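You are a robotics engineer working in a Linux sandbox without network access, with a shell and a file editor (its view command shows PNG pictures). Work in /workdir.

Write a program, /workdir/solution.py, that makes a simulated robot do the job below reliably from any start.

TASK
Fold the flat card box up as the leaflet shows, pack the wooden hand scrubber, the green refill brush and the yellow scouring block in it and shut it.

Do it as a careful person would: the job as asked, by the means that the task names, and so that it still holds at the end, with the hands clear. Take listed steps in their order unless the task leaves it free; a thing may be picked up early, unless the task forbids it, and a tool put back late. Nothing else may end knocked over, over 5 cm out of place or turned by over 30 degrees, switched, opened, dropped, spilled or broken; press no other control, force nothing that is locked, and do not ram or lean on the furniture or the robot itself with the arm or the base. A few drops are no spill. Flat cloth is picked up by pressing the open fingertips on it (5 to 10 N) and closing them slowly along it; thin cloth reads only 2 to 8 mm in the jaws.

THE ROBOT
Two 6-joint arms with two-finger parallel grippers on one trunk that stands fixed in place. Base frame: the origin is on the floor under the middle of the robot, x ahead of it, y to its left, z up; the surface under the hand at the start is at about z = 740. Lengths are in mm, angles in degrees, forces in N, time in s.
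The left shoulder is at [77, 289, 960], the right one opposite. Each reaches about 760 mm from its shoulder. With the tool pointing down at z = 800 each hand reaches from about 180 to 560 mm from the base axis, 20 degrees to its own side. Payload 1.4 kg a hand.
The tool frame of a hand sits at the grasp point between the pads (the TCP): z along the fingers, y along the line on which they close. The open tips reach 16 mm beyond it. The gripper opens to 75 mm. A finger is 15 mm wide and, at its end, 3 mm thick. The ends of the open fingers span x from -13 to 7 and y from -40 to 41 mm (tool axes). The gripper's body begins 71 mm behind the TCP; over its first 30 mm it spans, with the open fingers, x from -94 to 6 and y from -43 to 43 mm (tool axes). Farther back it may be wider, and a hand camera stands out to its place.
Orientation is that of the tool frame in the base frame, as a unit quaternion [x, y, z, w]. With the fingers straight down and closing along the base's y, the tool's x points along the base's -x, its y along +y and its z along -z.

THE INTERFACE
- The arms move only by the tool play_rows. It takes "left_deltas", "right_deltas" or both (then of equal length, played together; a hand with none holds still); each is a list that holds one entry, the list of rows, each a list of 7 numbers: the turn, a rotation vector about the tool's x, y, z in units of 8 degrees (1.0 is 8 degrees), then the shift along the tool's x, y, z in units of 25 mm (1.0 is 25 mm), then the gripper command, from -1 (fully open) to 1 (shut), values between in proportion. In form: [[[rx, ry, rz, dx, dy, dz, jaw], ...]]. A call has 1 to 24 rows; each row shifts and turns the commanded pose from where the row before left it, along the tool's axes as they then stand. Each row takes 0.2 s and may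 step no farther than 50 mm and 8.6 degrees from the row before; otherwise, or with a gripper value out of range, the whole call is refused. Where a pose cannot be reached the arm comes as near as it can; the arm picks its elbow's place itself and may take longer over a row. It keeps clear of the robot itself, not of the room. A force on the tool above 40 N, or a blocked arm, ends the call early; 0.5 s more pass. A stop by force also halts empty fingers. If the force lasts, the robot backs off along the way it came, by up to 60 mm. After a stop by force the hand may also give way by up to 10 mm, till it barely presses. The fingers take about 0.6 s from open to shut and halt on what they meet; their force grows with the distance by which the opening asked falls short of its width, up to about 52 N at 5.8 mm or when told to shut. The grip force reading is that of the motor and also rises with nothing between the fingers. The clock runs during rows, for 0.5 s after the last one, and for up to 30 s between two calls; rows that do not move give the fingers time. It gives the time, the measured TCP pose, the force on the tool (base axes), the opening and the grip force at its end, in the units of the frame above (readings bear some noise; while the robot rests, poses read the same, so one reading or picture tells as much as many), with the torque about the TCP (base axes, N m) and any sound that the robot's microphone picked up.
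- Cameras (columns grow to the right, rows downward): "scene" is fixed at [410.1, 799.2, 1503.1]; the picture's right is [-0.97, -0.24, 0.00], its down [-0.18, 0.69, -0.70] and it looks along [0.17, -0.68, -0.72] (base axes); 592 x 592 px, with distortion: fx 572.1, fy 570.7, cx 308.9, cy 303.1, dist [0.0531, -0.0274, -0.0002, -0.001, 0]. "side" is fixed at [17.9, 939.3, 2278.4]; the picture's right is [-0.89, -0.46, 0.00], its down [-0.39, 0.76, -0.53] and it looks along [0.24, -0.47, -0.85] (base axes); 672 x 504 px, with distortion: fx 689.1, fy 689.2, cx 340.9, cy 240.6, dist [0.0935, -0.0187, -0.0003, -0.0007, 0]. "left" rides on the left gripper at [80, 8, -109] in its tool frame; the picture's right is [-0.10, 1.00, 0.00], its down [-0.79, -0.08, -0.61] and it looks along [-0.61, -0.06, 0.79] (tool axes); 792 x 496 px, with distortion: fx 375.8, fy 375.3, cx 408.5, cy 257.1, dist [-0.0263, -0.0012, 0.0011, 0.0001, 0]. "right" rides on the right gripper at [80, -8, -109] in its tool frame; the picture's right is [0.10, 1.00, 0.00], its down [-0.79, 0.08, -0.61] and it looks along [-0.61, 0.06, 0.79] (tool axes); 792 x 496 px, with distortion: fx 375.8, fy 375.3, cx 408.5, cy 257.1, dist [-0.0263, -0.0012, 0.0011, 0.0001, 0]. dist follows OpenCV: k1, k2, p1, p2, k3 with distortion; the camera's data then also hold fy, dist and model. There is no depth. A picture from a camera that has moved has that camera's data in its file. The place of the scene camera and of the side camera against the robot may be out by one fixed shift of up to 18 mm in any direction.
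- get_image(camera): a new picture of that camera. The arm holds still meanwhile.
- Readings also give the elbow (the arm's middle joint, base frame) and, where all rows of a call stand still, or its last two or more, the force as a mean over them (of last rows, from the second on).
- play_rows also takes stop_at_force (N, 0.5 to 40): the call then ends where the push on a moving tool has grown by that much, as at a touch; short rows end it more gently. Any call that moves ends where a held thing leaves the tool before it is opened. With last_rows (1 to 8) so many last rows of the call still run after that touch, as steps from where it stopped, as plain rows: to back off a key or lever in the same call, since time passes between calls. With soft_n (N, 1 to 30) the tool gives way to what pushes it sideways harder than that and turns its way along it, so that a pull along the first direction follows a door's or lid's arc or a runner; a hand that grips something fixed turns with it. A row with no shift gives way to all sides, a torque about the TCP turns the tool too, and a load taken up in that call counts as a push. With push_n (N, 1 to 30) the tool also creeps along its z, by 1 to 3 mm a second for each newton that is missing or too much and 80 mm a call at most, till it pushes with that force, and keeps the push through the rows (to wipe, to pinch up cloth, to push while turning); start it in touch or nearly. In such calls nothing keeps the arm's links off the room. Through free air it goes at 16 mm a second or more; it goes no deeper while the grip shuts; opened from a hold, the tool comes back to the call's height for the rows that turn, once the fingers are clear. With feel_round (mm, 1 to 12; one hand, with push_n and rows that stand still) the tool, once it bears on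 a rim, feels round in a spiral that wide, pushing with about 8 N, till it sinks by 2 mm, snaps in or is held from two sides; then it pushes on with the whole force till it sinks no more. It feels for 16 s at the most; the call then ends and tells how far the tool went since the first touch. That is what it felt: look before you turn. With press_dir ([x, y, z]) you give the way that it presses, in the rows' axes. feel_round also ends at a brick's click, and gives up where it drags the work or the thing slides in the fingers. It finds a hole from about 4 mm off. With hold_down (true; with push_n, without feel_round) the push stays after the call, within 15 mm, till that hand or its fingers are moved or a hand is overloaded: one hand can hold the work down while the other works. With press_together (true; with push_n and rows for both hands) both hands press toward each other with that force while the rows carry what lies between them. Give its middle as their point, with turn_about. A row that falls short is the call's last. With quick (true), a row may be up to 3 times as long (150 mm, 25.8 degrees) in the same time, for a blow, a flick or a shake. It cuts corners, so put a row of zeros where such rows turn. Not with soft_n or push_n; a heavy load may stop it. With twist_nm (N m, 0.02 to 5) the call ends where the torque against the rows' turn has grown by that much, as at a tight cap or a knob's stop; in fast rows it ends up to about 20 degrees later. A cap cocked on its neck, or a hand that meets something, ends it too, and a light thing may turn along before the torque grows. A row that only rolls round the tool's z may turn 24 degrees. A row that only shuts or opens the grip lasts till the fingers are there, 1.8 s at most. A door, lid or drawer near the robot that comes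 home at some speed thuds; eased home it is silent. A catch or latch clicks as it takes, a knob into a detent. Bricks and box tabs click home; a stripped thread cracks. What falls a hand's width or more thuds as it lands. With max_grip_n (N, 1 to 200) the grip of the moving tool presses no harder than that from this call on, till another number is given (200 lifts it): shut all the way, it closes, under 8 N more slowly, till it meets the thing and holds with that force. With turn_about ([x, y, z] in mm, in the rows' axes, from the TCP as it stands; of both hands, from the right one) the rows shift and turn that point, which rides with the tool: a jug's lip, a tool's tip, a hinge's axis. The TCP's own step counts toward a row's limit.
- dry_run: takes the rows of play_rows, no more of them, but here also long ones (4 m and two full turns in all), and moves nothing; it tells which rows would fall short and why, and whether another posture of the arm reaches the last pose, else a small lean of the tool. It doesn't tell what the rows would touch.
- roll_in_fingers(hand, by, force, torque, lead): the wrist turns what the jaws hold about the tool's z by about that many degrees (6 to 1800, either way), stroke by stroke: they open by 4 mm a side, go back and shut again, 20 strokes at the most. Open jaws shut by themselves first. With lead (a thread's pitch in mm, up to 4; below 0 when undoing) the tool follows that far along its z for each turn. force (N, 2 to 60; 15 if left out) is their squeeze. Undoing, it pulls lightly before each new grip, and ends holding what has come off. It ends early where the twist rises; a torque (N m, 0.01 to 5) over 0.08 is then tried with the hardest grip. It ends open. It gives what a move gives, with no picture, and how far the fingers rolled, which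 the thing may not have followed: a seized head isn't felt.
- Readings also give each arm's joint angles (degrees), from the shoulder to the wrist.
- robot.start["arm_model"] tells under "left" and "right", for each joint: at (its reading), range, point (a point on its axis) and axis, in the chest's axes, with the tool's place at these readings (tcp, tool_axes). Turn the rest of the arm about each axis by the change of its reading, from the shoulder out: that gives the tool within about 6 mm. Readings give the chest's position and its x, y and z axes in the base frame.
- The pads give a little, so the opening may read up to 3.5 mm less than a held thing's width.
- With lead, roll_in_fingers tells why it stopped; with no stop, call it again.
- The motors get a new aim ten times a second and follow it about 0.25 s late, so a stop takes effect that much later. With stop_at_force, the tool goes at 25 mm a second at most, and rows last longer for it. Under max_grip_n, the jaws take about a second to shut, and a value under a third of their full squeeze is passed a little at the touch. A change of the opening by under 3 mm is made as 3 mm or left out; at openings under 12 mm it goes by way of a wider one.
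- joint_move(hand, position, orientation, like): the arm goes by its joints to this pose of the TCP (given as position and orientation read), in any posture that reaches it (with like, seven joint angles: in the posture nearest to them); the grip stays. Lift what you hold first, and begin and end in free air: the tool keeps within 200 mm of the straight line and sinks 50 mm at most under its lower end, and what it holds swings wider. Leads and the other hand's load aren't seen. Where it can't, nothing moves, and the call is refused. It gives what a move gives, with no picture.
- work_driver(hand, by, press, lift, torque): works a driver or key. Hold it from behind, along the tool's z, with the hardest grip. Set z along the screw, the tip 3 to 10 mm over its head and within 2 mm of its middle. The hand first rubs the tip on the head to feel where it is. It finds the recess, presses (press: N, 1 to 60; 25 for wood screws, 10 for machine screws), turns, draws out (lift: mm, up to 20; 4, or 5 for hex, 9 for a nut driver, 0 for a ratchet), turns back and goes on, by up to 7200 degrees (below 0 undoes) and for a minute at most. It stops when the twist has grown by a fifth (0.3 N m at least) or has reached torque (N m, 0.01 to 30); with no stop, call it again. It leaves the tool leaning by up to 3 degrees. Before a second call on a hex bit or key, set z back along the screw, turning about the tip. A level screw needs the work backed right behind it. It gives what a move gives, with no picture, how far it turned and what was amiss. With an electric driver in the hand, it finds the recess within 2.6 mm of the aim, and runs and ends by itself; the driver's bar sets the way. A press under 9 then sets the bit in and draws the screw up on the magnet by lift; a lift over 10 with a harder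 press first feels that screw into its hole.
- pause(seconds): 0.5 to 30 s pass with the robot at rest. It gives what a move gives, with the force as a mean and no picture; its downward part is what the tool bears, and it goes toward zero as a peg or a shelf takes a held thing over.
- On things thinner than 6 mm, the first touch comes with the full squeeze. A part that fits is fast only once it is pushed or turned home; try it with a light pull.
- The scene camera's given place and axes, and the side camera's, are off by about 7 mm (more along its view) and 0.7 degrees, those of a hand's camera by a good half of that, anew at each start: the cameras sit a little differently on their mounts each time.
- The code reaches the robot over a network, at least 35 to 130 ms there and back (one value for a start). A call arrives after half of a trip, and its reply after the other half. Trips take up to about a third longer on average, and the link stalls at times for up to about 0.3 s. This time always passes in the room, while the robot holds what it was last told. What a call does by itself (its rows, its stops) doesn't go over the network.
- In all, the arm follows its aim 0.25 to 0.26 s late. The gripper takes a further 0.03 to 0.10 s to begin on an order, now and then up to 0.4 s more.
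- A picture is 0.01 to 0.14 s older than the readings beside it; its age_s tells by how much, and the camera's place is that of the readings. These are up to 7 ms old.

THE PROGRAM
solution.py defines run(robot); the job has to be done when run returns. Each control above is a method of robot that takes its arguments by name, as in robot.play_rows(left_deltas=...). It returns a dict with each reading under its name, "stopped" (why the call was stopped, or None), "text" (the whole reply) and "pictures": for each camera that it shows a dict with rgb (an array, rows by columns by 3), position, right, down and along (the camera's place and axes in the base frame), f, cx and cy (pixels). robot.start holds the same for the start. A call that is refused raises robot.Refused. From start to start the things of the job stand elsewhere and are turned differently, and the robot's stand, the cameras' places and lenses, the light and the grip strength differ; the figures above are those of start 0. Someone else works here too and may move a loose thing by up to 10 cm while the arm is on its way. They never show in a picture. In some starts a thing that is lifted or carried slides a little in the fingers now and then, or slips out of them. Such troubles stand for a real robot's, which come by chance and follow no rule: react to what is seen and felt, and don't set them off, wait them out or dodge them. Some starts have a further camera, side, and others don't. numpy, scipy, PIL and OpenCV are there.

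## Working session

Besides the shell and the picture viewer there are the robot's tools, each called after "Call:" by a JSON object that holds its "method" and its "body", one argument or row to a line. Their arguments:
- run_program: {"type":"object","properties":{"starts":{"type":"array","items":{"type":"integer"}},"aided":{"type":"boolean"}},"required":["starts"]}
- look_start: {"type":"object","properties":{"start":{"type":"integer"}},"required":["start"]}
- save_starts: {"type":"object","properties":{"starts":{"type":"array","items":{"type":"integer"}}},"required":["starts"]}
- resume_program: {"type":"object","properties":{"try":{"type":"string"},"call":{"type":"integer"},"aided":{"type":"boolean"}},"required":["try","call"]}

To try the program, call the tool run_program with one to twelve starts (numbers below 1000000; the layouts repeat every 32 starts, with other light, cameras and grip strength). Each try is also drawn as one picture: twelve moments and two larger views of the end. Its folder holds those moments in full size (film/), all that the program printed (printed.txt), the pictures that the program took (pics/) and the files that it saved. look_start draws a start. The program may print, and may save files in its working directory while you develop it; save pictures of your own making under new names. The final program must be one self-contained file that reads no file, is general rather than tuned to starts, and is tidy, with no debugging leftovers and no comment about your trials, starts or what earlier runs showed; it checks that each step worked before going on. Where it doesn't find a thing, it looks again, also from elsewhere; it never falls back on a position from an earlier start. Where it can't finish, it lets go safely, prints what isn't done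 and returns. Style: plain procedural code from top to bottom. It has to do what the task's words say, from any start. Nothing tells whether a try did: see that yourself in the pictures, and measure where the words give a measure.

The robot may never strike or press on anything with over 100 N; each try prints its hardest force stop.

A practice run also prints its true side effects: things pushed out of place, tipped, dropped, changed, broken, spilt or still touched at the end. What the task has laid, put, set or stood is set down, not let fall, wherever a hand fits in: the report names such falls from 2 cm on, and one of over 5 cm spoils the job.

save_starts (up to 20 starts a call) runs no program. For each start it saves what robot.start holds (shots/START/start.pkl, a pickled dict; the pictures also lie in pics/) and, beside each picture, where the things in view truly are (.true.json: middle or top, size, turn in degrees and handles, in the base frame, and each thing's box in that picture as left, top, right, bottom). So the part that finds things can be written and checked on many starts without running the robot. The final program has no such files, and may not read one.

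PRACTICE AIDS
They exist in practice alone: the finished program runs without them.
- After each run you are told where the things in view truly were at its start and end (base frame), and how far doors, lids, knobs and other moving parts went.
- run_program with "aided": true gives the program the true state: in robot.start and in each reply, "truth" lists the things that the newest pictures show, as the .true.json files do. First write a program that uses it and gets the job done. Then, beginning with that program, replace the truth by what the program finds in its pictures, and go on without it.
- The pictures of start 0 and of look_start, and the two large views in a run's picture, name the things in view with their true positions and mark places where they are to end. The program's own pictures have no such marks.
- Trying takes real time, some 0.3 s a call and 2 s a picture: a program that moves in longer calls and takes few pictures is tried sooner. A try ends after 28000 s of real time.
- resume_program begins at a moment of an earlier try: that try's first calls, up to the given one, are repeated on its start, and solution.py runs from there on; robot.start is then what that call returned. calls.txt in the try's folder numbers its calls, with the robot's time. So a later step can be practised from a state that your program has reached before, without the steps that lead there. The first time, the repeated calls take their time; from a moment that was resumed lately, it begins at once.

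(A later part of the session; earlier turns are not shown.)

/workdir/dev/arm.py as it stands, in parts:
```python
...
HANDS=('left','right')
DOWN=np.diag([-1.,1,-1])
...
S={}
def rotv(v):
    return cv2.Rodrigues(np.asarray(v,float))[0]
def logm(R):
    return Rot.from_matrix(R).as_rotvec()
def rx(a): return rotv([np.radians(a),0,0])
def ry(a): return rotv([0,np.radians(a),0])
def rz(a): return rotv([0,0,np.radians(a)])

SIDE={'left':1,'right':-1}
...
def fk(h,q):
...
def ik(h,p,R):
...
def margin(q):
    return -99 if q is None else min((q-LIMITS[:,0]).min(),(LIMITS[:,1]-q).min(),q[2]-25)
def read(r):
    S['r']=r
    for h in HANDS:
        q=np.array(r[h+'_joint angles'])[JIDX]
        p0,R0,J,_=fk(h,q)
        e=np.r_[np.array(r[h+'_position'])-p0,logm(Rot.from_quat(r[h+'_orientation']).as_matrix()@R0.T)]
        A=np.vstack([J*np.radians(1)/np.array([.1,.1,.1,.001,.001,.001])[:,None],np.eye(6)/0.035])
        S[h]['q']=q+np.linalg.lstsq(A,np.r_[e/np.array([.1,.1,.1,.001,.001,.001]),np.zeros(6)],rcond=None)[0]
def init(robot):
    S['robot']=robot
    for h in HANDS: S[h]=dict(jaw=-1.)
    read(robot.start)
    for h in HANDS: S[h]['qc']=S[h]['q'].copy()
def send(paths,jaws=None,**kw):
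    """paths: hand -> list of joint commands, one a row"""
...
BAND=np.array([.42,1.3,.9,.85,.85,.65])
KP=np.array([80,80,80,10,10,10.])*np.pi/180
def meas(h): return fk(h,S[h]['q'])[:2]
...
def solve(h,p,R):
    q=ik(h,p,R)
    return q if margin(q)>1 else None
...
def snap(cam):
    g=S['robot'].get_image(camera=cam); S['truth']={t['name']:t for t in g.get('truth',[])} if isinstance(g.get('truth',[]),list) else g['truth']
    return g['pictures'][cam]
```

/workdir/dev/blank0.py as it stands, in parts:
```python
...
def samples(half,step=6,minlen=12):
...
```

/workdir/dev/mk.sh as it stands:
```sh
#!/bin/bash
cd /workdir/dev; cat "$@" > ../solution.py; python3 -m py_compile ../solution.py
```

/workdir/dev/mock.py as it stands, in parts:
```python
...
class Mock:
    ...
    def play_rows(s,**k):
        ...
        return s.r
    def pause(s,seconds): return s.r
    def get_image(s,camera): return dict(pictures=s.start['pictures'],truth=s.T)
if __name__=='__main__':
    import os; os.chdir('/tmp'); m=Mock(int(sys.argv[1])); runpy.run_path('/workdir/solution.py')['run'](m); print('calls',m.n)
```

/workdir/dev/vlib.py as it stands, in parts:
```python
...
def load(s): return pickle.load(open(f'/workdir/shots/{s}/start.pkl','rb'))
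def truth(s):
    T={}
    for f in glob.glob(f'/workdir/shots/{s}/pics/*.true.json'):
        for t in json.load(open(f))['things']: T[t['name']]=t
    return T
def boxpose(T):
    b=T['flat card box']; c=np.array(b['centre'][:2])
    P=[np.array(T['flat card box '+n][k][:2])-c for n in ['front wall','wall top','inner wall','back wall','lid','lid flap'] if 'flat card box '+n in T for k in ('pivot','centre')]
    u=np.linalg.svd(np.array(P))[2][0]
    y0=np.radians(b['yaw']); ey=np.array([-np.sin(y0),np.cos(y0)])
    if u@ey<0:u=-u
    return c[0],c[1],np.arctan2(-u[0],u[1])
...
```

```bash
cd /workdir/dev; cat > vis.py <<'E'
from scipy.ndimage import map_coordinates
from scipy.optimize import least_squares
TABLE=740.
def pose(R,t):
    T=np.eye(4); T[:3,:3]=R; T[:3,3]=t; return T
def apply(T,X): return np.asarray(X,float)@T[:3,:3].T+T[:3,3]
def inv(T): return pose(T[:3,:3].T,-T[:3,:3].T@T[:3,3])
def nudge(x,about=(0,0,0)):
    R=rotv(x[3:]); return pose(R,x[:3]+about-R@about)
def cam_pose(pic):
    return pose(Rot.from_matrix(np.array([pic['right'],pic['down'],pic['along']]).T).as_matrix(),pic['position'])
def project(pic,C,X):
    Y=(np.asarray(X,float)-C[:3,3])@C[:3,:3]; z=np.maximum(Y[...,2],1)
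    x=np.clip(Y[...,0]/z,-2,2);y=np.clip(Y[...,1]/z,-2,2)
    k1,k2,p1,p2,k3=pic.get('dist',[0]*5)
    r2=x*x+y*y; rc=np.minimum(r2,2); g=1+k1*rc+k2*rc*rc+k3*rc**3
    return np.stack([pic['f']*(x*g+2*p1*x*y+p2*(r2+2*x*x))+pic['cx'],pic.get('fy',pic['f'])*(y*g+p1*(r2+2*y*y)+2*p2*x*y)+pic['cy']],-1)
def sample(im,uv): return map_coordinates(im,[uv[...,1],uv[...,0]],order=1,mode='nearest')
def peak(d,ts):
    k=d.argmax(1); top=d.max(1)
    w=np.clip(d-.6*top[:,None],0,None)*(np.abs(ts-ts[k][:,None])<2.5)
    return (w*ts).sum(1)/(w.sum(1)+1e-9),top

FINGER=np.array([(10.43,65.19,-68.27),(8.59,44.35,-13.36),(8.06,39.81,14.79),(6.82,37.48,14.88),(-4.24,37.41,14.6),(-38.49,37.6,-29.45)])+[0,0,.6]
def fit_mount(pic,M0):
    spans=[np.linspace(.35,.9,8),np.linspace(.1,.92,8),np.array([.35,.65]),np.linspace(.2,.8,4),np.linspace(.05,.6,8)]
    P=np.vstack([FINGER[i]+t[:,None]*(FINGER[i+1]-FINGER[i]) for i,t in enumerate(spans)])
    T=np.vstack([np.tile(FINGER[i+1]-FINGER[i],(len(t),1)) for i,t in enumerate(spans)])
    sg=np.repeat([1,-1],len(P)); P=np.vstack([P,P*[1,-1,1]]); T=np.vstack([T,T*[1,-1,1]])
    gray=cv2.GaussianBlur(pic['rgb'].astype(np.float32).mean(2),(0,0),.7); x=np.zeros(6)
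    for reach in (30,15,8,5,3,3):
        M=nudge(x,M0[:3,3])@M0
        u=project(pic,M,P); t=project(pic,M,P+T*.01)-u
        n=np.stack([-t[:,1],t[:,0]],1)*(sg/np.linalg.norm(t,axis=1))[:,None]
        ts=np.arange(-reach-1.5,reach+1.51,.25); v=sample(gray,u[:,None]+n[:,None]*ts[:,None])
        at,top=peak((v[:,12:]-v[:,:-12])*(v[:,:-12]<np.maximum(60,.6*v[:,12:])),ts[6:-6])
        seen=u+n*at[:,None]; ok=top>18
        r=least_squares(lambda x:np.r_[((project(pic,nudge(x,M0[:3,3])@M0,P)-seen)*n).sum(1)*ok,x[:3]*.05,x[3:]*60],x,loss='cauchy',f_scale=max(.5,reach/6),x_scale=[1]*3+[.01]*3)
        x=r.x
    return nudge(x,M0[:3,3])@M0,np.mean(ok&(np.abs(r.fun[:-6])<.7))
E
cat > an4.py <<'E'
import sys
exec(open('arm.py').read());exec(open('vis.py').read())
import blank0,vlib
def tool_pose(r,h): return pose(Rot.from_quat(r[h+'_orientation']).as_matrix(),r[h+'_position'])
P,N=blank0.samples(blank0.half); P=np.c_[P,np.full(len(P),3.)]; N=np.c_[N,np.zeros(len(N))]
def fitb(pic,C):
    im=cv2.GaussianBlur(pic['rgb'].astype(np.float32),(0,0),.7); f=im@np.array([.5,1,-1],np.float32); g=im.mean(2); C0=C; x=np.zeros(6); ab=apply(C,[0,0,150])
    for reach in (40,30,20,12,8,5,3,3):
        C=nudge(x,ab)@C0; u=project(pic,C,P); t=project(pic,C,P+np.cross([0,0,1],N))-u
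        n=np.stack([-t[:,1],t[:,0]],1)/(np.linalg.norm(t,axis=1)[:,None]+1e-9); n*=np.sign((n*(project(pic,C,P+N)-u)).sum(1))[:,None]
        ts=np.arange(-reach-1.5,reach+1.51,.25); uv=u[:,None]+n[:,None]*ts[:,None]; v=sample(f,uv); gg=sample(g,uv)
        at,top=peak((v[:,:-12]-v[:,12:])*(gg[:,12:]>50),ts[6:-6]); seen=u+n*at[:,None]
        ok=(top>15)&((seen>3)&(seen<np.array(f.shape[::-1])-4)).all(1)
        r=least_squares(lambda x:np.r_[((project(pic,nudge(x,ab)@C0,P[ok])-seen[ok])*n[ok]).sum(1),x[:3]*.02,x[3:]*(100 if reach>10 else 5)],x,loss='cauchy',f_scale=max(.5,reach/5),x_scale=[1]*3+[.01]*3); x=r.x
    cov=np.linalg.inv(r.jac.T@r.jac)*.09
    return nudge(x,ab)@C0,(np.abs(r.fun[:-6])<.8).sum(),ok.sum(),np.sqrt(np.diag(cov))
if __name__=='__main__':
    L=pickle.load(open('../runs/008_start12/log.pkl','rb')); bp=vlib.boxpose(vlib.truth(12)); B=pose(rz(np.degrees(bp[2])),[bp[0],bp[1],740])
    out=[]; M={}
    for h in HANDS:
        Ms=[]
        for hh,tag,q,qc,r,g in L:
            if hh==h and tag=='free' and len(Ms)<5:
                m,sc=fit_mount(g,inv(tool_pose(r,h))@cam_pose(g)); Ms.append((sc,m)); print(h,sc,m[:3,3])
        M[h]=max(Ms,key=lambda a:a[0])[1]
    for h,tag,q,qc,r,g in L:
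        Tr=pose(*fk(h,q)[1::-1]); C,ni,n,sd=fitb(g,inv(B)@Tr@M[h]); Tt=B@C@inv(M[h])
        qt=ik(h,Tt[:3,3],Tt[:3,:3]); out.append((h,tag,q,qc,Tt,ni,n,sd))
        if tag!='free': print(h,tag,ni,n,sd[:3],'tip read',apply(Tr,[1,0,16]),'true',apply(Tt,[1,0,16]),'dq',qt-q,'lag',qc-q,r[h+'_wrist_force'])
    pickle.dump(out,open('/tmp/cal12.pkl','wb'))
    for h,tag,q,qc,Tt,ni,n,sd in out:
        if tag=='free' and ni>.8*n and sd[:3].max()<.5: print(h,q.round(0),ik(h,Tt[:3,3],Tt[:3,:3])-q,np.sign(qc-q).astype(int))
E
python3 an4.py
```

```text
left 1.0 [  82.73    5.06 -102.96]
left 0.8666666666666667 [  82.77    4.9  -102.91]
left 1.0 [  82.7     5.07 -103.02]
left 0.9833333333333333 [  82.73    4.97 -102.92]
left 1.0 [  82.74    4.96 -103.05]
right 0.9833333333333333 [  81.04   -5.51 -106.14]
right 0.85 [  80.98   -5.49 -106.31]
right 0.9666666666666667 [  81.08   -5.57 -106.1 ]
right 1.0 [  81.02   -5.61 -106.14]
right 1.0 [  81.07   -5.55 -106.14]
left above 75 100 [0.27 0.22 0.05] tip read [368.3  116.08 762.17] true [367.41 112.17 765.61] dq [ 0.23 -3.55  5.33 -5.93  0.09  4.05] lag [ 0.08  0.81  0.79 -0.56 -0.5   0.16] [-0.2, -0.2, 1.4]
left press25 73 95 [0.29 0.22 0.06] tip read [367.99 115.89 747.33] true [367.38 112.68 751.09] dq [ 0.08 -3.37  5.17 -5.8  -0.03  3.78] lag [ 0.23  1.    0.48 -0.22 -0.25 -0.04] [0.9, -0.9, 2.3]
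left press18 71 88 [0.37 0.3  0.07] tip read [367.25 116.31 740.53] true [366.53 113.63 744.36] dq [-0.07 -3.23  5.   -5.53 -0.27  3.44] lag [ 0.2   0.73 -0.5  -1.04 -0.17 -0.06] [-4.2, 0.7, 1.8]
left press12 70 87 [0.33 0.24 0.07] tip read [366.74 116.01 740.23] true [366.81 113.56 744.11] dq [-0.16 -3.14  4.83 -5.44 -0.29  3.38] lag [ 0.13  1.63  0.93 -1.99 -0.23 -0.03] [-0.6, 1.3, 5.6]
left press6 71 87 [0.3  0.22 0.07] tip read [366.3  115.71 740.01] true [366.98 113.65 743.98] dq [-0.26 -3.1   4.75 -5.42 -0.34  3.27] lag [ 0.18  2.46  1.06 -2.93  0.19 -0.11] [-0.6, 2.1, 9.1]
left press0 66 85 [0.3  0.23 0.07] tip read [366.33 115.81 739.71] true [367.07 113.32 743.88] dq [-0.25 -3.09  4.71 -5.42 -0.42  3.4 ] lag [ 0.48  3.34  1.16 -3.85  1.41 -0.15] [-1.5, 3.3, 13.1]
left press-8 68 84 [0.32 0.24 0.06] tip read [366.43 115.84 739.15] true [366.73 114.42 743.88] dq [-0.54 -3.22  4.9  -5.42 -0.8   3.06] lag [ 0.88  4.4   1.25 -5.08  1.9  -0.07] [-2.9, 5.9, 19.0]
left press-16 63 80 [0.28 0.22 0.06] tip read [366.47 115.67 738.96] true [369.97 111.23 744.1 ] dq [ 0.07 -2.61  3.38 -4.38 -0.    3.6 ] lag [ 1.3   5.46  1.36 -6.39  2.7  -0.06] [-4.6, 7.5, 25.0]
left above 87 93 [0.49 0.26 0.13] tip read [336.27 151.69 763.04] true [331.62 139.56 766.57] dq [ 1.96 -3.68  5.59 -7.96  0.66  7.33] lag [ 0.15  0.83  0.45 -0.35 -0.2   0.17] [0.7, 0.5, 0.6]
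left press25 46 77 [0.71 0.85 0.38] tip read [339.57 152.24 749.02] true [352.6  134.9  759.14] dq [ 2.89  0.78 -5.24  3.79  1.11 -0.08] lag [-0.08  0.68  0.74 -0.58  0.11  0.19] [0.2, 0.4, 2.4]
left press18 29 78 [0.31 1.14 0.29] tip read [336.22 152.21 741.47] true [385.99 121.78 758.94] dq [  4.9   11.4  -27.71  24.6    2.97 -11.76] lag [ 0.13  0.77  0.66 -0.67  0.11  0.18] [0.3, 0.3, 2.7]
left press12 34 72 [1.65 0.71 0.63] tip read [336.8  152.57 740.87] true [321.15  89.22 733.21] dq [ 12.1   -1.33   7.02 -18.27   4.71  18.18] lag [ 0.11  1.57 -0.08 -2.05  0.4   0.2 ] [-3.4, 1.8, 7.1]
left press6 35 71 [1.31 0.69 0.57] tip read [335.9  151.62 740.7 ] true [321.89  90.35 733.5 ] dq [ 11.63  -1.29   6.69 -17.71   4.54  17.63] lag [ 0.26  2.67  1.09 -3.22  1.06 -0.03] [-0.6, 3.4, 13.0]
left press0 26 75 [0.35 1.15 0.28] tip read [336.05 151.82 740.57] true [386.47 118.49 757.67] dq [  5.38  11.8  -28.6   25.21   3.01 -11.75] lag [ 0.57  3.58  1.22 -4.34  2.   -0.61] [-1.5, 4.6, 18.9]
left press-8 34 72 [1.3  0.65 0.52] tip read [336.2  151.7  740.27] true [321.    86.54 732.7 ] dq [ 12.27  -1.33   7.35 -19.43   4.69  19.08] lag [ 1.16  4.96  1.33 -5.87  2.39 -0.88] [-3.2, 8.4, 27.8]
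left press-16 30 77 [0.33 1.19 0.31] tip read [334.24 152.43 737.4 ] true [376.24 117.22 755.59] dq [  5.88   8.6  -23.41  20.74   2.69  -9.11] lag [ 1.61  5.72  1.44 -7.45  3.08 -1.19] [-4.5, 11.1, 31.5]
right above 68 94 [0.15 0.16 0.05] tip read [369.26 121.77 764.2 ] true [366.03 108.42 763.54] dq [-1.24 -1.79  3.97 -0.82 -1.6  -1.4 ] lag [ 0.    1.36  0.44 -0.55  0.34 -0.4 ] [0.3, 1.0, 2.1]
right press25 58 78 [0.25 0.22 0.05] tip read [368.05 122.86 748.79] true [366.07 109.39 748.15] dq [-1.28 -1.54  3.46 -0.5  -1.36 -1.05] lag [ 0.18  1.29  0.49 -0.49  0.32  0.05] [0.3, 1.2, 1.8]
right press18 58 72 [0.29 0.24 0.04] tip read [369.06 122.61 744.88] true [364.9  111.43 744.38] dq [-0.77 -1.63  3.48 -0.48 -0.72 -0.02] lag [-0.    1.58 -0.5  -0.86  0.22  0.03] [-4.4, -5.4, 2.5]
right press12 53 71 [0.28 0.26 0.05] tip read [367.9  123.47 744.23] true [366.35 109.35 744.25] dq [-1.41 -1.52  3.3  -0.26 -1.5  -1.12] lag [-0.06  2.11 -0.08 -1.62 -0.04  0.04] [-3.9, -3.0, 3.7]
right press6 53 70 [0.3  0.27 0.04] tip read [369.03 122.64 744.02] true [365.93 109.97 744.19] dq [-1.09 -1.6   3.37 -0.3  -1.21 -0.79] lag [-0.09  2.71  0.59 -2.36  0.07  0.  ] [-0.9, -1.7, 6.4]
right press0 57 70 [0.33 0.26 0.05] tip read [367.35 123.62 743.09] true [367.48 107.91 744.06] dq [-1.84 -1.42  3.04 -0.04 -2.14 -2.02] lag [ 0.23  3.28  0.73 -2.8   1.18 -0.1 ] [1.2, -1.1, 8.5]
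right press-8 59 70 [0.33 0.26 0.05] tip read [367.57 123.67 742.71] true [367.4  107.93 744.04] dq [-1.86 -1.48  3.11 -0.01 -2.25 -1.93] lag [ 0.29  4.14  0.33 -3.71  1.66 -0.19] [-2.5, -4.8, 10.0]
right press-16 55 69 [0.34 0.26 0.05] tip read [367.49 123.73 742.25] true [367.58 107.96 744.04] dq [-1.87 -1.52  3.09  0.02 -2.25 -2.01] lag [ 0.36  4.95  0.46 -4.68  1.94 -0.1 ] [-5.5, -7.8, 13.2]
right above 70 79 [0.27 0.31 0.23] tip read [337.78 162.82 762.24] true [334.36 156.05 758.74] dq [-0.49 -0.05  0.86  0.61 -1.03 -0.  ] lag [-0.02  1.22  0.12 -0.61 -0.09 -0.24] [0.0, 0.6, 1.9]
right press25 66 75 [0.3  0.32 0.21] tip read [339.9  166.78 751.08] true [336.89 160.02 747.54] dq [-0.51 -0.08  0.96  0.43 -0.98  0.18] lag [ 0.14  1.26 -0.51 -0.45 -0.1  -0.31] [-0.9, -1.1, 1.3]
right press18 66 74 [0.31 0.34 0.2 ] tip read [341.13 167.84 748.44] true [337.88 161.34 745.32] dq [-0.47 -0.07  0.8   0.61 -0.98  0.19] lag [ 0.06  1.7   0.19 -0.64 -0.14 -0.22] [-0.2, 0.4, 2.5]
right press12 66 73 [0.3  0.34 0.2 ] tip read [340.68 167.94 748.  ] true [337.75 161.53 744.98] dq [-0.5  -0.16  1.    0.36 -0.98  0.25] lag [ 0.06  2.32  0.5  -1.46 -0.2  -0.24] [-0.9, -1.5, 5.5]
right press6 70 75 [0.31 0.34 0.2 ] tip read [339.7  169.34 747.68] true [337.71 161.67 744.97] dq [-0.69 -0.26  1.14  0.38 -1.06  0.25] lag [ 0.03  2.98  0.74 -1.7   0.45 -0.28] [0.1, -1.4, 9.3]
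right press0 68 75 [0.31 0.35 0.2 ] tip read [340.12 169.01 747.16] true [338.05 161.26 745.2 ] dq [-0.72 -0.27  0.97  0.66 -1.2   0.09] lag [ 0.12  3.62  0.32 -2.48  1.44 -0.31] [-2.6, -5.3, 9.3]
right press-8 68 75 [0.34 0.38 0.21] tip read [340.71 171.25 746.55] true [338.1  161.46 745.03] dq [-0.86 -0.86  2.12  0.   -1.4  -0.02] lag [ 0.3   4.38  0.54 -2.73  2.02 -0.29] [-1.7, -5.2, 11.6]
right press-16 67 74 [0.32 0.37 0.21] tip read [340.56 171.85 745.82] true [337.93 161.64 744.96] dq [-0.9  -1.04  2.33 -0.06 -1.43  0.02] lag [ 0.46  5.22  0.45 -3.55  2.31 -0.31] [-4.9, -10.2, 15.4]
left [18. 40. 79. 62. 95. 15.] [-0.16 -4.17  6.07 -5.77 -0.46  3.72] [ 1  1 -1  1  1 -1]
left [43. 32. 98. 56. 97. 27.] [ 1.41 -1.99  3.1  -4.36  0.33  4.96] [-1 -1  1 -1  1  1]
left [ 30.  25. 114.  40.  67.  21.] [ 1.14 -2.63  3.42 -4.85  0.69  4.74] [-1 -1  1 -1 -1 -1]
left [ 33.  39.  89.  38. 102. -38.] [ 0.78 -3.65  5.41 -5.25 -0.19  4.21] [-1  1 -1 -1  1 -1]
left [ 17.  10. 131.  29. 101. 111.] [-0.63 -4.14  4.88 -5.18 -0.74  2.38] [-1 -1  1 -1  1  1]
left [ 13.  32. 107.  33.  57. -27.] [ 0.71 -4.17  6.17 -7.06  0.23  5.3 ] [-1 -1  1 -1 -1 -1]
left [39. 42. 84. 55. 90. -1.] [ 1.22 -3.36  6.   -6.93  0.31  5.28] [ 1  1 -1  1  1  1]
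left [ 42.  12. 125.  15.  85.  69.] [ 1.02 -2.52  2.93 -3.7   1.15  4.19] [ 1 -1  1 -1 -1  1]
right [ 50.  24. 124.   9.  78.  85.] [-2.9  -0.84  1.82  0.79 -2.6  -2.77] [ 1  1  1 -1 -1  1]
right [ 55.  51.  74.  32. 105. -32.] [-0.72 -0.54  1.82  0.01 -1.28 -0.17] [ 1  1 -1 -1  1 -1]
right [38. 44. 72. 60. 77. 27.] [-1.77 -0.43  2.03 -0.45 -1.85 -1.72] [-1 -1 -1  1 -1  1]
right [ 41.  50.  69.  36.  76. -52.] [-0.39 -1.02  1.87  0.67 -1.01 -0.06] [-1  1 -1 -1 -1 -1]
right [ 51.  58.  51.  68. 100.  48.] [-1.28 -1.98  4.52 -1.52 -1.48 -0.85] [ 1 -1  1  1  1 -1]
right [ 39.  34. 104.  13.  79.  97.] [-1.67 -0.75  1.95  0.36 -2.2  -1.81] [-1 -1  1 -1 -1  1]
right [ 33.  59.  46.  58.  71. -30.] [-0.99 -0.28  0.73  1.48 -1.71 -1.02] [-1 -1 -1 -1  1 -1]
right [ 60.  44.  71.  70. 118.  81.] [-1.2  -2.22  4.39 -1.84 -1.15 -0.81] [ 1  1 -1  1  1 -1]
right [51. 51. 73. 30. 79. 61.] [-1.06 -1.27  2.83  0.07 -1.62 -1.07] [-1  1  1 -1 -1 -1]
right [49. 61. 46. 73. 66. 18.] [-2.03 -1.29  3.22 -0.34 -1.78 -1.65] [ 1  1 -1  1 -1 -1]
```

```bash
cd /workdir/dev; cat > an5.py <<'E'
exec(open('arm.py').read());exec(open('vis.py').read())
D=pickle.load(open('/tmp/cal12.pkl','rb'))
for h in HANDS:
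    d=[x for x in D if x[0]==h and x[1]=='free']; prev=[None]+[x[2] for x in d[:-1]]
    d=[(x[2],x[4],np.sign(x[2]-p)) for x,p in zip(d,prev) if p is not None and x[5]>.6*x[6] and x[7][:3].max()<1.0]
    def res(x,use):
        x=x*use; o=[]
        for q,T,s in d:
            p,R,J,P=fk(h,q); g=np.zeros(6); rr=np.hypot(*(P[4]-P[0])[:2])
            g[1]=(rr-400)/100; g[2]=(rr-np.hypot(*(P[2]-P[0])[:2])-200)/100; g[3]=np.hypot(*(p-P[0])[:2])/100-np.hypot(*(P[3]-P[0])[:2])/100
            p,R=fk(h,q+x[:6]+x[12:18]*s+x[18:24]*g)[:2]; Tm=nudge(np.r_[x[24:27],np.radians(x[27:30])],np.array([370,119,740.]))@pose(R,p)@nudge(np.r_[x[6:9],np.radians(x[9:12])])
            o+=[Tm[:3,3]-T[:3,3],np.degrees(logm(Tm[:3,:3]@T[:3,:3].T))*3]
        return np.concatenate(o)
    for name,idx in [('tool',range(6,12)),('tool+off',range(12)),('tool+bl',range(6,18)),('tool+off+bl',range(18)),('+sag',range(24)),('+box',list(range(18))+[24,25,29])]:
        use=np.zeros(30);use[list(idx)]=1
        r=least_squares(lambda x:np.r_[res(x,use),x*np.r_[[.7]*6,[.1]*6,[.7]*12,[.5]*3,[2]*3]],np.zeros(30),loss='soft_l1')
        e=res(r.x,use).reshape(-1,6)/[1,1,1,3,3,3]
        print(h,len(d),name,'rms',np.sqrt((e**2).mean(0)),'\n    ',r.x[use>0])
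E
python3 an5.py
```

```text
left 21 tool rms [2.23 4.42 3.65 1.78 2.39 0.66] 
     [ 0.17 -4.14 -1.03  1.96 -1.66 -3.6 ]
left 21 tool+off rms [3.27 4.   2.17 0.72 0.36 0.37] 
     [ 0.31 -2.82  4.92 -5.79 -0.03  0.14 -2.1  -4.85 -2.94  0.14 -0.11 -3.78]
left 21 tool+bl rms [2.44 4.15 3.56 1.76 2.4  0.71] 
     [-0.11 -4.33 -1.03  1.92 -1.66 -3.6   0.16 -0.06 -0.12 -0.05 -0.14 -0.07]
left 21 tool+off+bl rms [2.62 3.77 2.1  0.69 0.42 0.42] 
     [ 0.39 -2.93  5.42 -6.22 -0.1   0.14 -2.91 -4.81 -4.14  0.07 -0.09 -3.85  0.11 -0.28 -0.45 -0.01 -0.16 -0.04]
left 21 +sag rms [2.26 3.79 1.84 0.65 0.41 0.4 ] 
     [ 0.4  -3.34  5.21 -5.56 -0.17  0.14 -3.05 -4.52 -0.69 -0.05 -0.13 -3.88  0.1  -0.46 -0.42 -0.05 -0.18 -0.04  0.    0.66  0.31  0.25  0.    0.  ]
left 21 +box rms [1.9  1.34 1.49 0.63 0.32 0.32] 
     [ -0.58  -0.04   0.02  -3.73  -0.13   0.11  -2.45  -3.54  -1.59   0.09  -0.05  -2.96  -0.1   -0.21  -0.18  -0.1   -0.06  -0.06 -18.21   2.06  -0.03]
right 18 tool rms [5.49 8.33 3.45 0.79 0.96 0.53] 
     [ 0.78 -7.08  0.1  -0.05  1.15  0.17]
right 18 tool+off rms [2.24 2.29 1.73 0.37 0.4  0.5 ] 
     [-1.08 -1.21  2.88 -0.36 -1.29 -0.03 -1.77 -0.72 -0.59 -0.3   0.11 -0.8 ]
right 18 tool+bl rms [5.32 7.8  3.36 0.9  0.89 0.52] 
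     [ 0.82 -7.87 -0.17 -0.1   1.18  0.17  0.04 -0.07 -0.22 -0.52  0.06 -0.21]
right 18 tool+off+bl rms [2.2  2.12 1.49 0.39 0.48 0.33] 
     [-1.15 -0.99  3.01 -0.62 -1.3  -0.02 -1.46 -0.28 -2.74 -0.36  0.08 -0.94 -0.2  -0.07  0.01  0.05 -0.15 -0.14]
right 18 +sag rms [1.93 2.09 1.57 0.39 0.48 0.34] 
     [-1.11 -0.96  2.31 -0.79 -1.26 -0.03 -1.91 -0.48 -2.34 -0.31  0.06 -0.9  -0.18 -0.09 -0.03  0.18 -0.17 -0.13  0.   -0.21  1.65 -0.07  0.    0.  ]
right 18 +box rms [1.39 1.65 1.58 0.32 0.29 0.32] 
     [-0.47  0.07  0.78  0.26 -1.21  0.   -1.64 -0.11 -1.46 -0.17  0.06  0.26 -0.18 -0.08  0.02 -0.09 -0.09 -0.13 -0.48 -8.26  0.59]
```

```bash
cd /workdir/dev; cat > an5.py <<'E'
exec(open('arm.py').read());exec(open('vis.py').read())
D=pickle.load(open('/tmp/cal12.pkl','rb'))
for h in HANDS:
    d=[x for x in D if x[0]==h and x[1]=='free']; prev=[None]+[x[2] for x in d[:-1]]
    d=[(x[2],x[4],np.sign(x[2]-p),x[7]) for x,p in zip(d,prev) if p is not None and x[5]>.6*x[6] and x[7][:3].max()<1.0]
    for q,T,s,sd in d:
        p,R,J,P=fk(h,q); A=rz(SIDE[h]*q[0]); dr=np.degrees(logm(T[:3,:3]@R.T))
        print(h,q.round(0),s.astype(int),'dp(rad,lat,z)',(A@(T[:3,3]-p)).round(1),'rot',(A@dr).round(1),'as j456',np.linalg.solve(J[3:,3:],dr).round(1))
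E
python3 an5.py
```

```text
left [  9.  21. 112.  62.  84. 105.] [-1 -1  1 -1 -1  1] dp(rad,lat,z) [ 4.9  5.8 -1. ] rot [-0.3 -3.5  3.6] as j456 [-3.8 -1.2  3.4]
left [ 14.  37.  89.  68. 108.  86.] [ 1  1 -1  1  1 -1] dp(rad,lat,z) [ 2.   4.2 -2.2] rot [-0.6 -5.9  3.3] as j456 [-4.9 -1.4  3.2]
left [ 22.  13. 122.  36.  74.  74.] [ 1 -1  1 -1 -1 -1] dp(rad,lat,z) [2.5 0.1 5.5] rot [-0.5 -2.6  3.4] as j456 [-3.6  0.   3.6]
left [10. 37. 85. 52. 93. 70.] [-1  1 -1  1  1 -1] dp(rad,lat,z) [0.1 3.6 1.9] rot [-1.5 -4.8  2.9] as j456 [-4.6 -1.2  3. ]
left [18. 40. 79. 62. 95. 15.] [ 1  1 -1  1  1 -1] dp(rad,lat,z) [-0.3 -3.   1. ] rot [-0.5 -4.2  3.9] as j456 [-3.8 -0.6  3.9]
left [48. 37. 88. 69. 86. 11.] [ 1 -1  1  1 -1 -1] dp(rad,lat,z) [  6.  -11.2  -7. ] rot [ 1.3 -3.5  3.9] as j456 [-3.8  0.3  4.1]
left [43. 32. 98. 56. 97. 27.] [-1 -1  1 -1  1  1] dp(rad,lat,z) [  5.1 -10.3  -3.5] rot [ 0.7 -3.9  3.5] as j456 [-3.4  0.3  3.5]
left [ 14.  21. 115.  21.  92.   1.] [-1 -1  1 -1 -1 -1] dp(rad,lat,z) [-2.4 -2.8  7.5] rot [-1.9 -3.9  3.1] as j456 [-3.8 -0.5  3.6]
left [45. 38. 91. 61. 93. 98.] [ 1  1 -1  1  1  1] dp(rad,lat,z) [ 5.8 -3.7 -0.8] rot [ 0.6 -3.9  4. ] as j456 [-3.7 -0.1  4. ]
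left [ 30.  25. 114.  40.  67.  21.] [-1 -1  1 -1 -1 -1] dp(rad,lat,z) [ 2.4 -7.4  0.4] rot [ 0.5 -2.2  3.3] as j456 [-3.6  0.5  3.5]
left [ 10.  26. 112.  52.  84.  25.] [-1  1 -1  1  1  1] dp(rad,lat,z) [ 1.  -0.8 -2.1] rot [-0.2 -4.2  3.4] as j456 [-4.5 -0.8  3.3]
left [ 37.  38.  91.  46.  83. -37.] [ 1  1 -1 -1 -1 -1] dp(rad,lat,z) [ 2.4 -6.   2.3] rot [ 0.  -2.6  3.4] as j456 [-3.   0.3  3.4]
left [ 33.  39.  89.  38. 102. -38.] [-1  1 -1 -1  1 -1] dp(rad,lat,z) [-3.4 -9.   3.7] rot [-1.3 -4.3  3.1] as j456 [-3.6 -0.5  3.4]
left [41. 36. 92. 52. 94. 87.] [ 1 -1  1  1 -1  1] dp(rad,lat,z) [ 4.2 -3.   0.8] rot [ 0.3 -3.7  3.7] as j456 [-3.4  0.3  3.8]
left [ 17.  10. 131.  29. 101. 111.] [-1 -1  1 -1  1  1] dp(rad,lat,z) [-0.8  2.   5.8] rot [-1.2 -4.9  2.8] as j456 [-4.3 -0.7  3. ]
left [ 21.  46.  74.  71.  81. 109.] [ 1  1 -1  1 -1 -1] dp(rad,lat,z) [1.2 0.5 0.6] rot [ 1.  -3.4  4. ] as j456 [-4.1  0.2  4.2]
left [ 13.  32. 107.  33.  57. -27.] [-1 -1  1 -1 -1 -1] dp(rad,lat,z) [-4.7 -6.8  3.9] rot [-0.5 -2.2  3.7] as j456 [-4.6 -0.1  4.5]
left [39. 42. 84. 55. 90. -1.] [ 1  1 -1  1  1  1] dp(rad,lat,z) [  1.6 -11.3  -3.5] rot [ 0.1 -4.3  4.1] as j456 [-4.3  0.1  4.1]
left [ 42.  12. 125.  15.  85.  69.] [ 1 -1  1 -1 -1  1] dp(rad,lat,z) [ 2.  -4.6  7.3] rot [-1.1 -3.   3.2] as j456 [-3.3  0.5  3.3]
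left [15. 53. 68. 60. 77. 11.] [-1  1 -1  1 -1 -1] dp(rad,lat,z) [-0.9 -2.4  2.1] rot [-0.1 -3.1  3.7] as j456 [-3.9 -0.2  3.8]
left [  2.  32. 105.  61.  69.  20.] [-1 -1  1  1 -1  1] dp(rad,lat,z) [ 3.3  2.6 -4.8] rot [-0.1 -3.   2.9] as j456 [-4.  -1.1  2.9]
right [ 31.  49.  77.  58.  74. 113.] [-1  1 -1  1 -1  1] dp(rad,lat,z) [-9.2 -7.8  0. ] rot [0.7 0.2 0.2] as j456 [ 0.3 -0.7 -0.3]
right [ 55.  51.  74.  32. 105. -32.] [ 1  1 -1 -1  1 -1] dp(rad,lat,z) [-8.9 -3.  -5.9] rot [ 1.1  1.3 -0.1] as j456 [ 1.5 -1.   0.5]
right [38. 44. 72. 60. 77. 27.] [-1 -1 -1  1 -1  1] dp(rad,lat,z) [-6.7 -9.1 -3.4] rot [1.8 0.7 0. ] as j456 [ 0.7 -1.8  0.1]
right [52. 39. 89. 31. 83. 36.] [ 1 -1  1 -1  1  1] dp(rad,lat,z) [-12.  -10.7  -3.1] rot [1.6 1.2 0.5] as j456 [ 1.2 -1.7  0.1]
right [ 41.  50.  69.  36.  76. -52.] [-1  1 -1 -1 -1 -1] dp(rad,lat,z) [-10.2  -0.7  -1.9] rot [0.9 1.5 0.1] as j456 [ 1.4 -0.9  0.3]
right [42. 67. 38. 66. 80. 82.] [ 1  1 -1  1  1  1] dp(rad,lat,z) [-9.3 -9.6 -0.5] rot [ 1.1  1.2 -0.3] as j456 [ 1.2 -1.   0.5]
right [ 51.  58.  51.  68. 100.  48.] [ 1 -1  1  1  1 -1] dp(rad,lat,z) [-10.9  -6.6  -2.9] rot [ 1.4  1.1 -0.4] as j456 [ 1.2 -1.4  0.5]
right [ 39.  34. 104.  13.  79.  97.] [-1 -1  1 -1 -1  1] dp(rad,lat,z) [-11.9  -7.8  -3.3] rot [1.2 1.2 0.9] as j456 [ 1.2 -1.5 -0.3]
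right [ 38.  61.  53.  65.  58. -12.] [-1  1 -1  1 -1 -1] dp(rad,lat,z) [-7.5 -7.1  1.6] rot [ 1.2  1.1 -0. ] as j456 [ 1.1 -1.2  0.1]
right [ 33.  59.  46.  58.  71. -30.] [-1 -1 -1 -1  1 -1] dp(rad,lat,z) [-8.  -4.8 -0.9] rot [1.4 1.6 0.4] as j456 [ 1.6 -1.5  0. ]
right [43. 54. 59. 75. 81. 65.] [ 1 -1  1  1  1  1] dp(rad,lat,z) [-7.2 -7.9  0.6] rot [ 1.   1.  -0.8] as j456 [ 0.8 -1.1  0.7]
right [ 43.  55.  65.  35.  93. 102.] [-1  1  1 -1  1  1] dp(rad,lat,z) [-12.2  -5.9  -3.3] rot [1.2 1.1 0.8] as j456 [ 1.1 -1.5 -0.2]
right [ 60.  44.  71.  70. 118.  81.] [ 1  1 -1  1  1 -1] dp(rad,lat,z) [-12.4  -5.3  -2.8] rot [ 1.2  0.7 -0.6] as j456 [ 0.9 -1.3  0.5]
right [51. 51. 73. 30. 79. 61.] [-1  1  1 -1 -1 -1] dp(rad,lat,z) [-12.5  -5.8  -2.6] rot [1.  1.4 0.6] as j456 [ 1.4 -1.2 -0.1]
right [61. 48. 63. 70. 92. -6.] [ 1 -1 -1  1  1 -1] dp(rad,lat,z) [-12.3  -6.8  -5.1] rot [ 1.6  0.7 -0.3] as j456 [ 0.7 -1.6  0.3]
right [32. 52. 58. 62. 77. 76.] [-1  1 -1 -1 -1  1] dp(rad,lat,z) [-7.5 -7.5  0.9] rot [1.2 1.1 0.3] as j456 [ 1.1 -1.2 -0.1]
right [49. 61. 46. 73. 66. 18.] [ 1  1 -1  1 -1 -1] dp(rad,lat,z) [ -7.5 -12.6  -0.1] rot [ 1.8  0.9 -0.5] as j456 [ 0.6 -1.8  0.6]
right [ 41.  44.  82.  37. 114. 107.] [-1 -1  1 -1  1  1] dp(rad,lat,z) [-13.1  -9.8  -9.2] rot [1.  0.2 1.7] as j456 [-0.4 -1.5 -1.4]
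```

```bash
cd /workdir/dev
cat > cal.py <<'E'

# ---- blank outline
HALF=[(0,-187.3),(36,-187.3),(37,-190.4),(70,-190.4),(71,-187.3),(93,-187.3),(94.5,-130),(97,-130),(97,-76.5),(100,-76.5),(100,-132),(139.5,-132),(148,-112.5),(148,-74),(150,-74),(150,74),(148,74),(148,112.5),(139.5,132),(100,132),(100,76.5),(97,76.5),(97,129),(92,132),(103,137),(115,147),(126,160),(133,172),(137,185),(137,248),(93,265),(93,272),(88,272),(77,317),(0,317)]
def outline(step=6):
    P=[];N=[]
    for sg in (1,-1):
        for a,b in zip(HALF[:-1],HALF[1:]):
            a=np.array(a,float);b=np.array(b,float);L=np.linalg.norm(b-a)
            if L<12 or (abs(a[0]-b[0])<1 and 96<a[0]<101): continue
            t=(b-a)/L
            for s in np.arange(3,L-2,step):
                P.append([*((a+t*s)*[sg,1]),3]);N.append([sg*t[1],-t[0],0])
    return np.array(P),np.array(N)
def fit_blank(pic,C0,reaches=(40,30,20,12,8,5,3,3)):
    P,N=outline()
    im=cv2.GaussianBlur(pic['rgb'].astype(np.float32),(0,0),.7); f=im@np.array([.5,1,-1],np.float32); g=im.mean(2); x=np.zeros(6); ab=apply(C0,[0,0,150])
    for reach in reaches:
        C=nudge(x,ab)@C0; u=project(pic,C,P); t=project(pic,C,P+np.cross([0,0,1],N))-u
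        n=np.stack([-t[:,1],t[:,0]],1)/(np.linalg.norm(t,axis=1)[:,None]+1e-9); n*=np.sign((n*(project(pic,C,P+N)-u)).sum(1))[:,None]
        ts=np.arange(-reach-1.5,reach+1.51,.25); uv=u[:,None]+n[:,None]*ts[:,None]; v=sample(f,uv); gg=sample(g,uv)
        at,top=peak((v[:,:-12]-v[:,12:])*(gg[:,12:]>50),ts[6:-6]); seen=u+n*at[:,None]
        ok=(top>15)&((seen>3)&(seen<np.array(f.shape[::-1])-4)).all(1)
        r=least_squares(lambda x:np.r_[((project(pic,nudge(x,ab)@C0,P[ok])-seen[ok])*n[ok]).sum(1),x[:3]*.02,x[3:]*(100 if reach>10 else 5)],x,loss='cauchy',f_scale=max(.5,reach/5),x_scale=[1]*3+[.01]*3); x=r.x
    cov=np.linalg.inv(r.jac.T@r.jac)*.09
    return nudge(x,ab)@C0,(np.abs(r.fun[:-6])<.8).sum(),ok.sum(),np.sqrt(np.diag(cov))

# ---- true frame
def true_pose(h,q=None,cal=None):
    c=S[h]['cal'] if cal is None else cal
    p,R=fk(h,(S[h]['q'] if q is None else q)+c[:6])[:2]
    return pose(R,p+c[6:9]+R@c[9:12])
def joints(h,T):
    c=S[h]['cal']; q=ik(h,T[:3,3]-c[6:9]-T[:3,:3]@c[9:12],T[:3,:3])
    return None if q is None else q-c[:6]
def box_T(b): return pose(rz(b[2]),[b[0],b[1],TABLE])
PRIOR=1/np.array([.6,.6,.6,3,2,3,12,12,8,1.5,1.5,1.5])
def calibrate(views):
    def res(x):
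        B=box_T(x[24:]); o=[x[:12]*PRIOR,x[12:24]*PRIOR,(x[24:]-S['box0'])*[.1,.1,.3]]
        for h,q,T in views:
            A=true_pose(h,q,x[:12] if h=='left' else x[12:24]); W=B@T
            o+=[(A[:3,3]-W[:3,3])/1.2,np.degrees(logm(A[:3,:3]@W[:3,:3].T))/.35]
        return np.concatenate(o)
    r=least_squares(res,np.r_[S['left']['cal'],S['right']['cal'],S['box']],loss='soft_l1')
    S['left']['cal'],S['right']['cal'],S['box']=r.x[:12],r.x[12:24],r.x[24:]
    return r.fun[27:].reshape(-1,6)*[1.2,1.2,1.2,.35,.35,.35]

def load_cmd(h,q,F):
    if F is None: return 0
    return fk(h,q)[2][:3].T@np.asarray(F,float)/1000/KP
def follow(paths,jaws=None,force=None,tail=1,**kw):
    """paths: hand -> joint targets, one a row; friction is fed forward"""
    out={}; n=max(len(p) for p in paths.values())+tail
    for h,path in paths.items():
        last=S[h]['q']; F=(force or {}).get(h)
        s=np.clip((S[h]['qc']-last-S[h].get('load',0))/BAND,-1,1); out[h]=[]
        for k in range(n):
            q=path[min(k,len(path)-1)]
            s=np.clip(s+(q-last)/.15,-1,1); last=q
            S[h]['load']=load_cmd(h,q,F)
            out[h].append(q+BAND*s+S[h]['load'])
    j={h:(list(v)+[v[-1]]*n)[:n] if np.ndim(v) else [v]*n for h,v in jaws.items()} if jaws else None
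    return send(out,j,**kw)
def between(A,B,t):
    return pose(A[:3,:3]@rotv(logm(A[:3,:3].T@B[:3,:3])*t),A[:3,3]+(B[:3,3]-A[:3,3])*t)
def line(h,T,step=15,turn=6,start=None):
    A=true_pose(h) if start is None else start
    n=int(np.ceil(max(.01,np.linalg.norm(T[:3,3]-A[:3,3])/step,np.degrees(np.linalg.norm(logm(A[:3,:3].T@T[:3,:3])))/turn)))
    path=[joints(h,between(A,T,(k+1)/n)) for k in range(n)]
    assert all(margin(q)>-1 for q in path),('unreachable',h,T[:3,3],path[-1])
    return path
def sweep(h,q,speed=6):
    q0=S[h]['q']; n=max(2,int(np.ceil(np.abs(q-q0).max()/speed)))
    return [q0+(q-q0)*(k+1)/n for k in range(n)]
def settle(h,q,tol=1.2,tries=4):
    for _ in range(tries):
        if np.linalg.norm(fk(h,q)[0]-fk(h,S[h]['q'])[0])<tol: break
        e=q-S[h]['q']; lag=S[h]['qc']-S[h]['q']
        c=np.where(np.abs(e)<.08,S[h]['qc'],np.where(lag*np.sign(e)>.75*BAND,S[h]['qc']+e*.9,q+BAND*np.sign(e)*.85))
        send({h:[c,c]})
def go(h,T,step=15,jaw=None,exact=False,force=None):
    path=line(h,T,step); follow({h:path},None if jaw is None else {h:jaw},{h:force},tail=2)
    if exact: settle(h,path[-1])
def tool_at(point,R,tip=(1.3,0,15.5)):
    """pose of the TCP that puts the tool point tip at point"""
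    return pose(R,np.asarray(point,float)-R@np.asarray(tip,float))
def B(): return box_T(S['box'])
PARK=np.array([-30,0,95,70,90,0.])
def start_up(robot):
    init(robot)
    for h in HANDS: S[h]['cal']=np.zeros(12)
    b=[t for t in robot.start['truth'] if t['name']=='flat card box'][0]
    S['box0']=np.array([*b['centre'][:2],b['yaw']]); S['box']=S['box0'].copy()
    follow({h:sweep(h,PARK) for h in HANDS})
    views=[]
    for h in HANDS:
        best=0
        for at,yaw,tx,ty in (((0,30,110),0,0,0),((-70,-20,90),-60,-25,0),((70,60,90),60,-10,0),((0,110,100),20,-25,-25),((20,-60,80),-30,15,-20)):
            c=apply(B(),at); az=np.degrees(np.arctan2(c[1]-300*SIDE[h],c[0]-60))
            for lean in range(0,60,5):
                q=joints(h,pose(rz(az)@ry(ty-lean)@rx(tx*SIDE[h])@rz(yaw*SIDE[h])@DOWN,c))
                if margin(q)>6: break
            else: continue
            follow({h:sweep(h,q,7)},tail=2); pic=snap(h)
            if best<.95:
                M,sc=fit_mount(pic,inv(pose(*meas(h)[::-1]))@cam_pose(pic))
                if sc>best: best,S[h]['mount']=sc,M
            C,ni,n,sd=fit_blank(pic,inv(B())@true_pose(h)@S[h]['mount'])
            if ni>.6*n and sd[:3].max()<1:
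                views.append((h,S[h]['q'].copy(),C@inv(S[h]['mount']))); e=calibrate(views)
            else: print('bad view',h,ni,n,sd)
        follow({h:sweep(h,PARK,7)})
    print('cal',S['left']['cal'],S['right']['cal'],S['box'],len(views),'rms',np.sqrt((e**2).mean(0)))
E
cat > harness.py <<'E'

def checkpoint(name):
    r=S['robot'].pause(seconds=.5); read(r)
    pickle.dump({k:v for k,v in S.items() if k not in('robot','r')},open(f'ck_{name}.pkl','wb')); print('CHECKPOINT',name,r['t'])
def restore(robot,path):
    S.update(pickle.load(open(path,'rb'))); S['robot']=robot
    if hasattr(robot,'mock_sync'): robot.mock_sync(S)
    read(robot.start)
SHORT={'left side':'LS','right side':'RS','left front ear':'LF','right front ear':'RF','left back ear':'LB','right back ear':'RB','front wall':'FW','wall top':'WT','inner wall':'IW','back wall':'BW','lid':'LID','lid flap':'FL','left lid wing':'LW','right lid wing':'RW'}
def show(tag,h=None,cam='scene',tip=(1.3,0,15.5)):
    o=tag
    if cam:
        pic=snap(cam); T=S['truth']; S.setdefault('shots',[]).append(tag)
        cv2.imwrite('s%02d_%s.png'%(len([f for f in __import__('os').listdir('.') if f.startswith('s') and f.endswith('.png')]),tag.replace(' ','_')),pic['rgb'][...,::-1])
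        b=T.get('flat card box')
        if b: o+=' box %s %s t%s'%([int(v) for v in b['centre']],b['yaw'],b['tilt'])
        o+=' '+' '.join('%s=%.0f'%(v,T['flat card box '+k]['now']) for k,v in SHORT.items() if 'flat card box '+k in T and abs(T['flat card box '+k]['now'])>.9)
    if h: o+=' tip %s F %s'%(apply(inv(B())@true_pose(h),tip).round(1),(B()[:3,:3].T@np.array(S['r'][h+'_wrist_force'])).round(1))
    print(o)
E
python3 - <<'E'
s=open('mock.py').read()
s=s.replace("    def pause(","""    def mock_sync(s,S):
        for h in arm.HANDS: s.c[h]=arm.fk(h,S[h]['qc'])[:2]; s.q[h]=S[h]['q']
        s.start=s.play_rows()
    def pause(""")
open('mock.py','w').write(s)
E
cat > e5.py <<'E'
def run(robot):
    start_up(robot); checkpoint('cal')
    b=B(); Rb=b[:3,:3]
    # right hand holds the base
    R=Rb@ry(25)@rz(90)@DOWN
    follow({'right':sweep('right',joints('right',tool_at(apply(b,[30,0,80]),R)))},{'right':1})
    go('right',tool_at(apply(b,[30,0,10]),R),exact=True)
    go('right',tool_at(apply(b,[30,0,3]),R),force=[0,0,-10]); show('hold','right',None)
    checkpoint('hold')
    R=Rb@ry(-45)@rz(90)@DOWN; tip=(1.3,37.5,15.5); print(R@[0,1,0],R@[0,0,1])
    follow({'left':sweep('left',joints('left',tool_at(apply(b,[-165,0,60]),R,tip)))})
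    go('left',tool_at(apply(b,[-165,0,8]),R,tip),exact=True); show('above','left','left',tip)
    go('left',tool_at(apply(b,[-165,0,1.5]),R,tip),force=[0,0,-2]); show('down','left',None,tip)
    for x in (-158,-151,-144,-137,-130,-120):
        go('left',tool_at(apply(b,[x,0,1.5]),R,tip),step=4,force=[0,0,-2]); show('x%d'%x,'left','left',tip)
    show('end')
E
./mk.sh arm.py vis.py cal.py harness.py e5.py; sed -i 's/^def start_up(robot):/def start_up(robot):\n    e=np.zeros((1,6))/' cal.py; cat > mockfix.py <<'E'
E
sed -i "s/    import os; os.chdir('\/tmp'); m=Mock(int(sys.argv\[1\])); runpy.run_path('\/workdir\/solution.py')\['run'\](m)/    import os; os.makedirs('\/tmp\/mock',exist_ok=True); os.chdir('\/tmp\/mock'); os.system('rm -f s*.png'); m=Mock(int(sys.argv[1])); g={}; exec(open('\/workdir\/solution.py').read(),g); g['fit_blank']=lambda p,C,*a:(C,99,99,np.zeros(6)); g['fit_mount']=lambda p,M:(M,1); g['run'](m)/" mock.py; ./mk.sh arm.py vis.py cal.py harness.py e5.py; python3 mock.py 12 | cut -c1-200
```

```text
cal [0. 0. 0. 0. 0. 0. 0. 0. 0. 0. 0. 0.] [0. 0. 0. 0. 0. 0. 0. 0. 0. 0. 0. 0.] [370. 119. -96.] 10 rms [0. 0. 0. 0. 0. 0.]
CHECKPOINT cal 0.0
hold tip [ 57.2 -14.2 -35.4] F [ 0.3 -0.5 -0.2]
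CHECKPOINT hold 0.0
[ 0.07  0.7  -0.71] [-0.07 -0.7  -0.71]
above box [370, 119, 741] -96.0 t0  tip [-165.    -0.     7.9] F [ 0.1  0.2 -0.4]
down tip [-165.8    2.1   -3.1] F [ 0.1  0.2 -0.4]
x-158 box [370, 119, 741] -96.0 t0  tip [-159.5    1.6   -3.4] F [ 0.1  0.2 -0.4]
x-151 box [370, 119, 741] -96.0 t0  tip [-153.1    1.2   -3.7] F [ 0.1  0.2 -0.4]
x-144 box [370, 119, 741] -96.0 t0  tip [-146.8    0.8   -4. ] F [ 0.1  0.2 -0.4]
x-137 box [370, 119, 741] -96.0 t0  tip [-140.4    0.5   -4.3] F [ 0.1  0.2 -0.4]
x-130 box [370, 119, 741] -96.0 t0  tip [-133.7    0.3   -4.4] F [ 0.1  0.2 -0.4]
x-120 box [370, 119, 741] -96.0 t0  tip [-123.7    0.2   -4.4] F [ 0.1  0.2 -0.4]
end box [370, 119, 741] -96.0 t0 
calls 29
```

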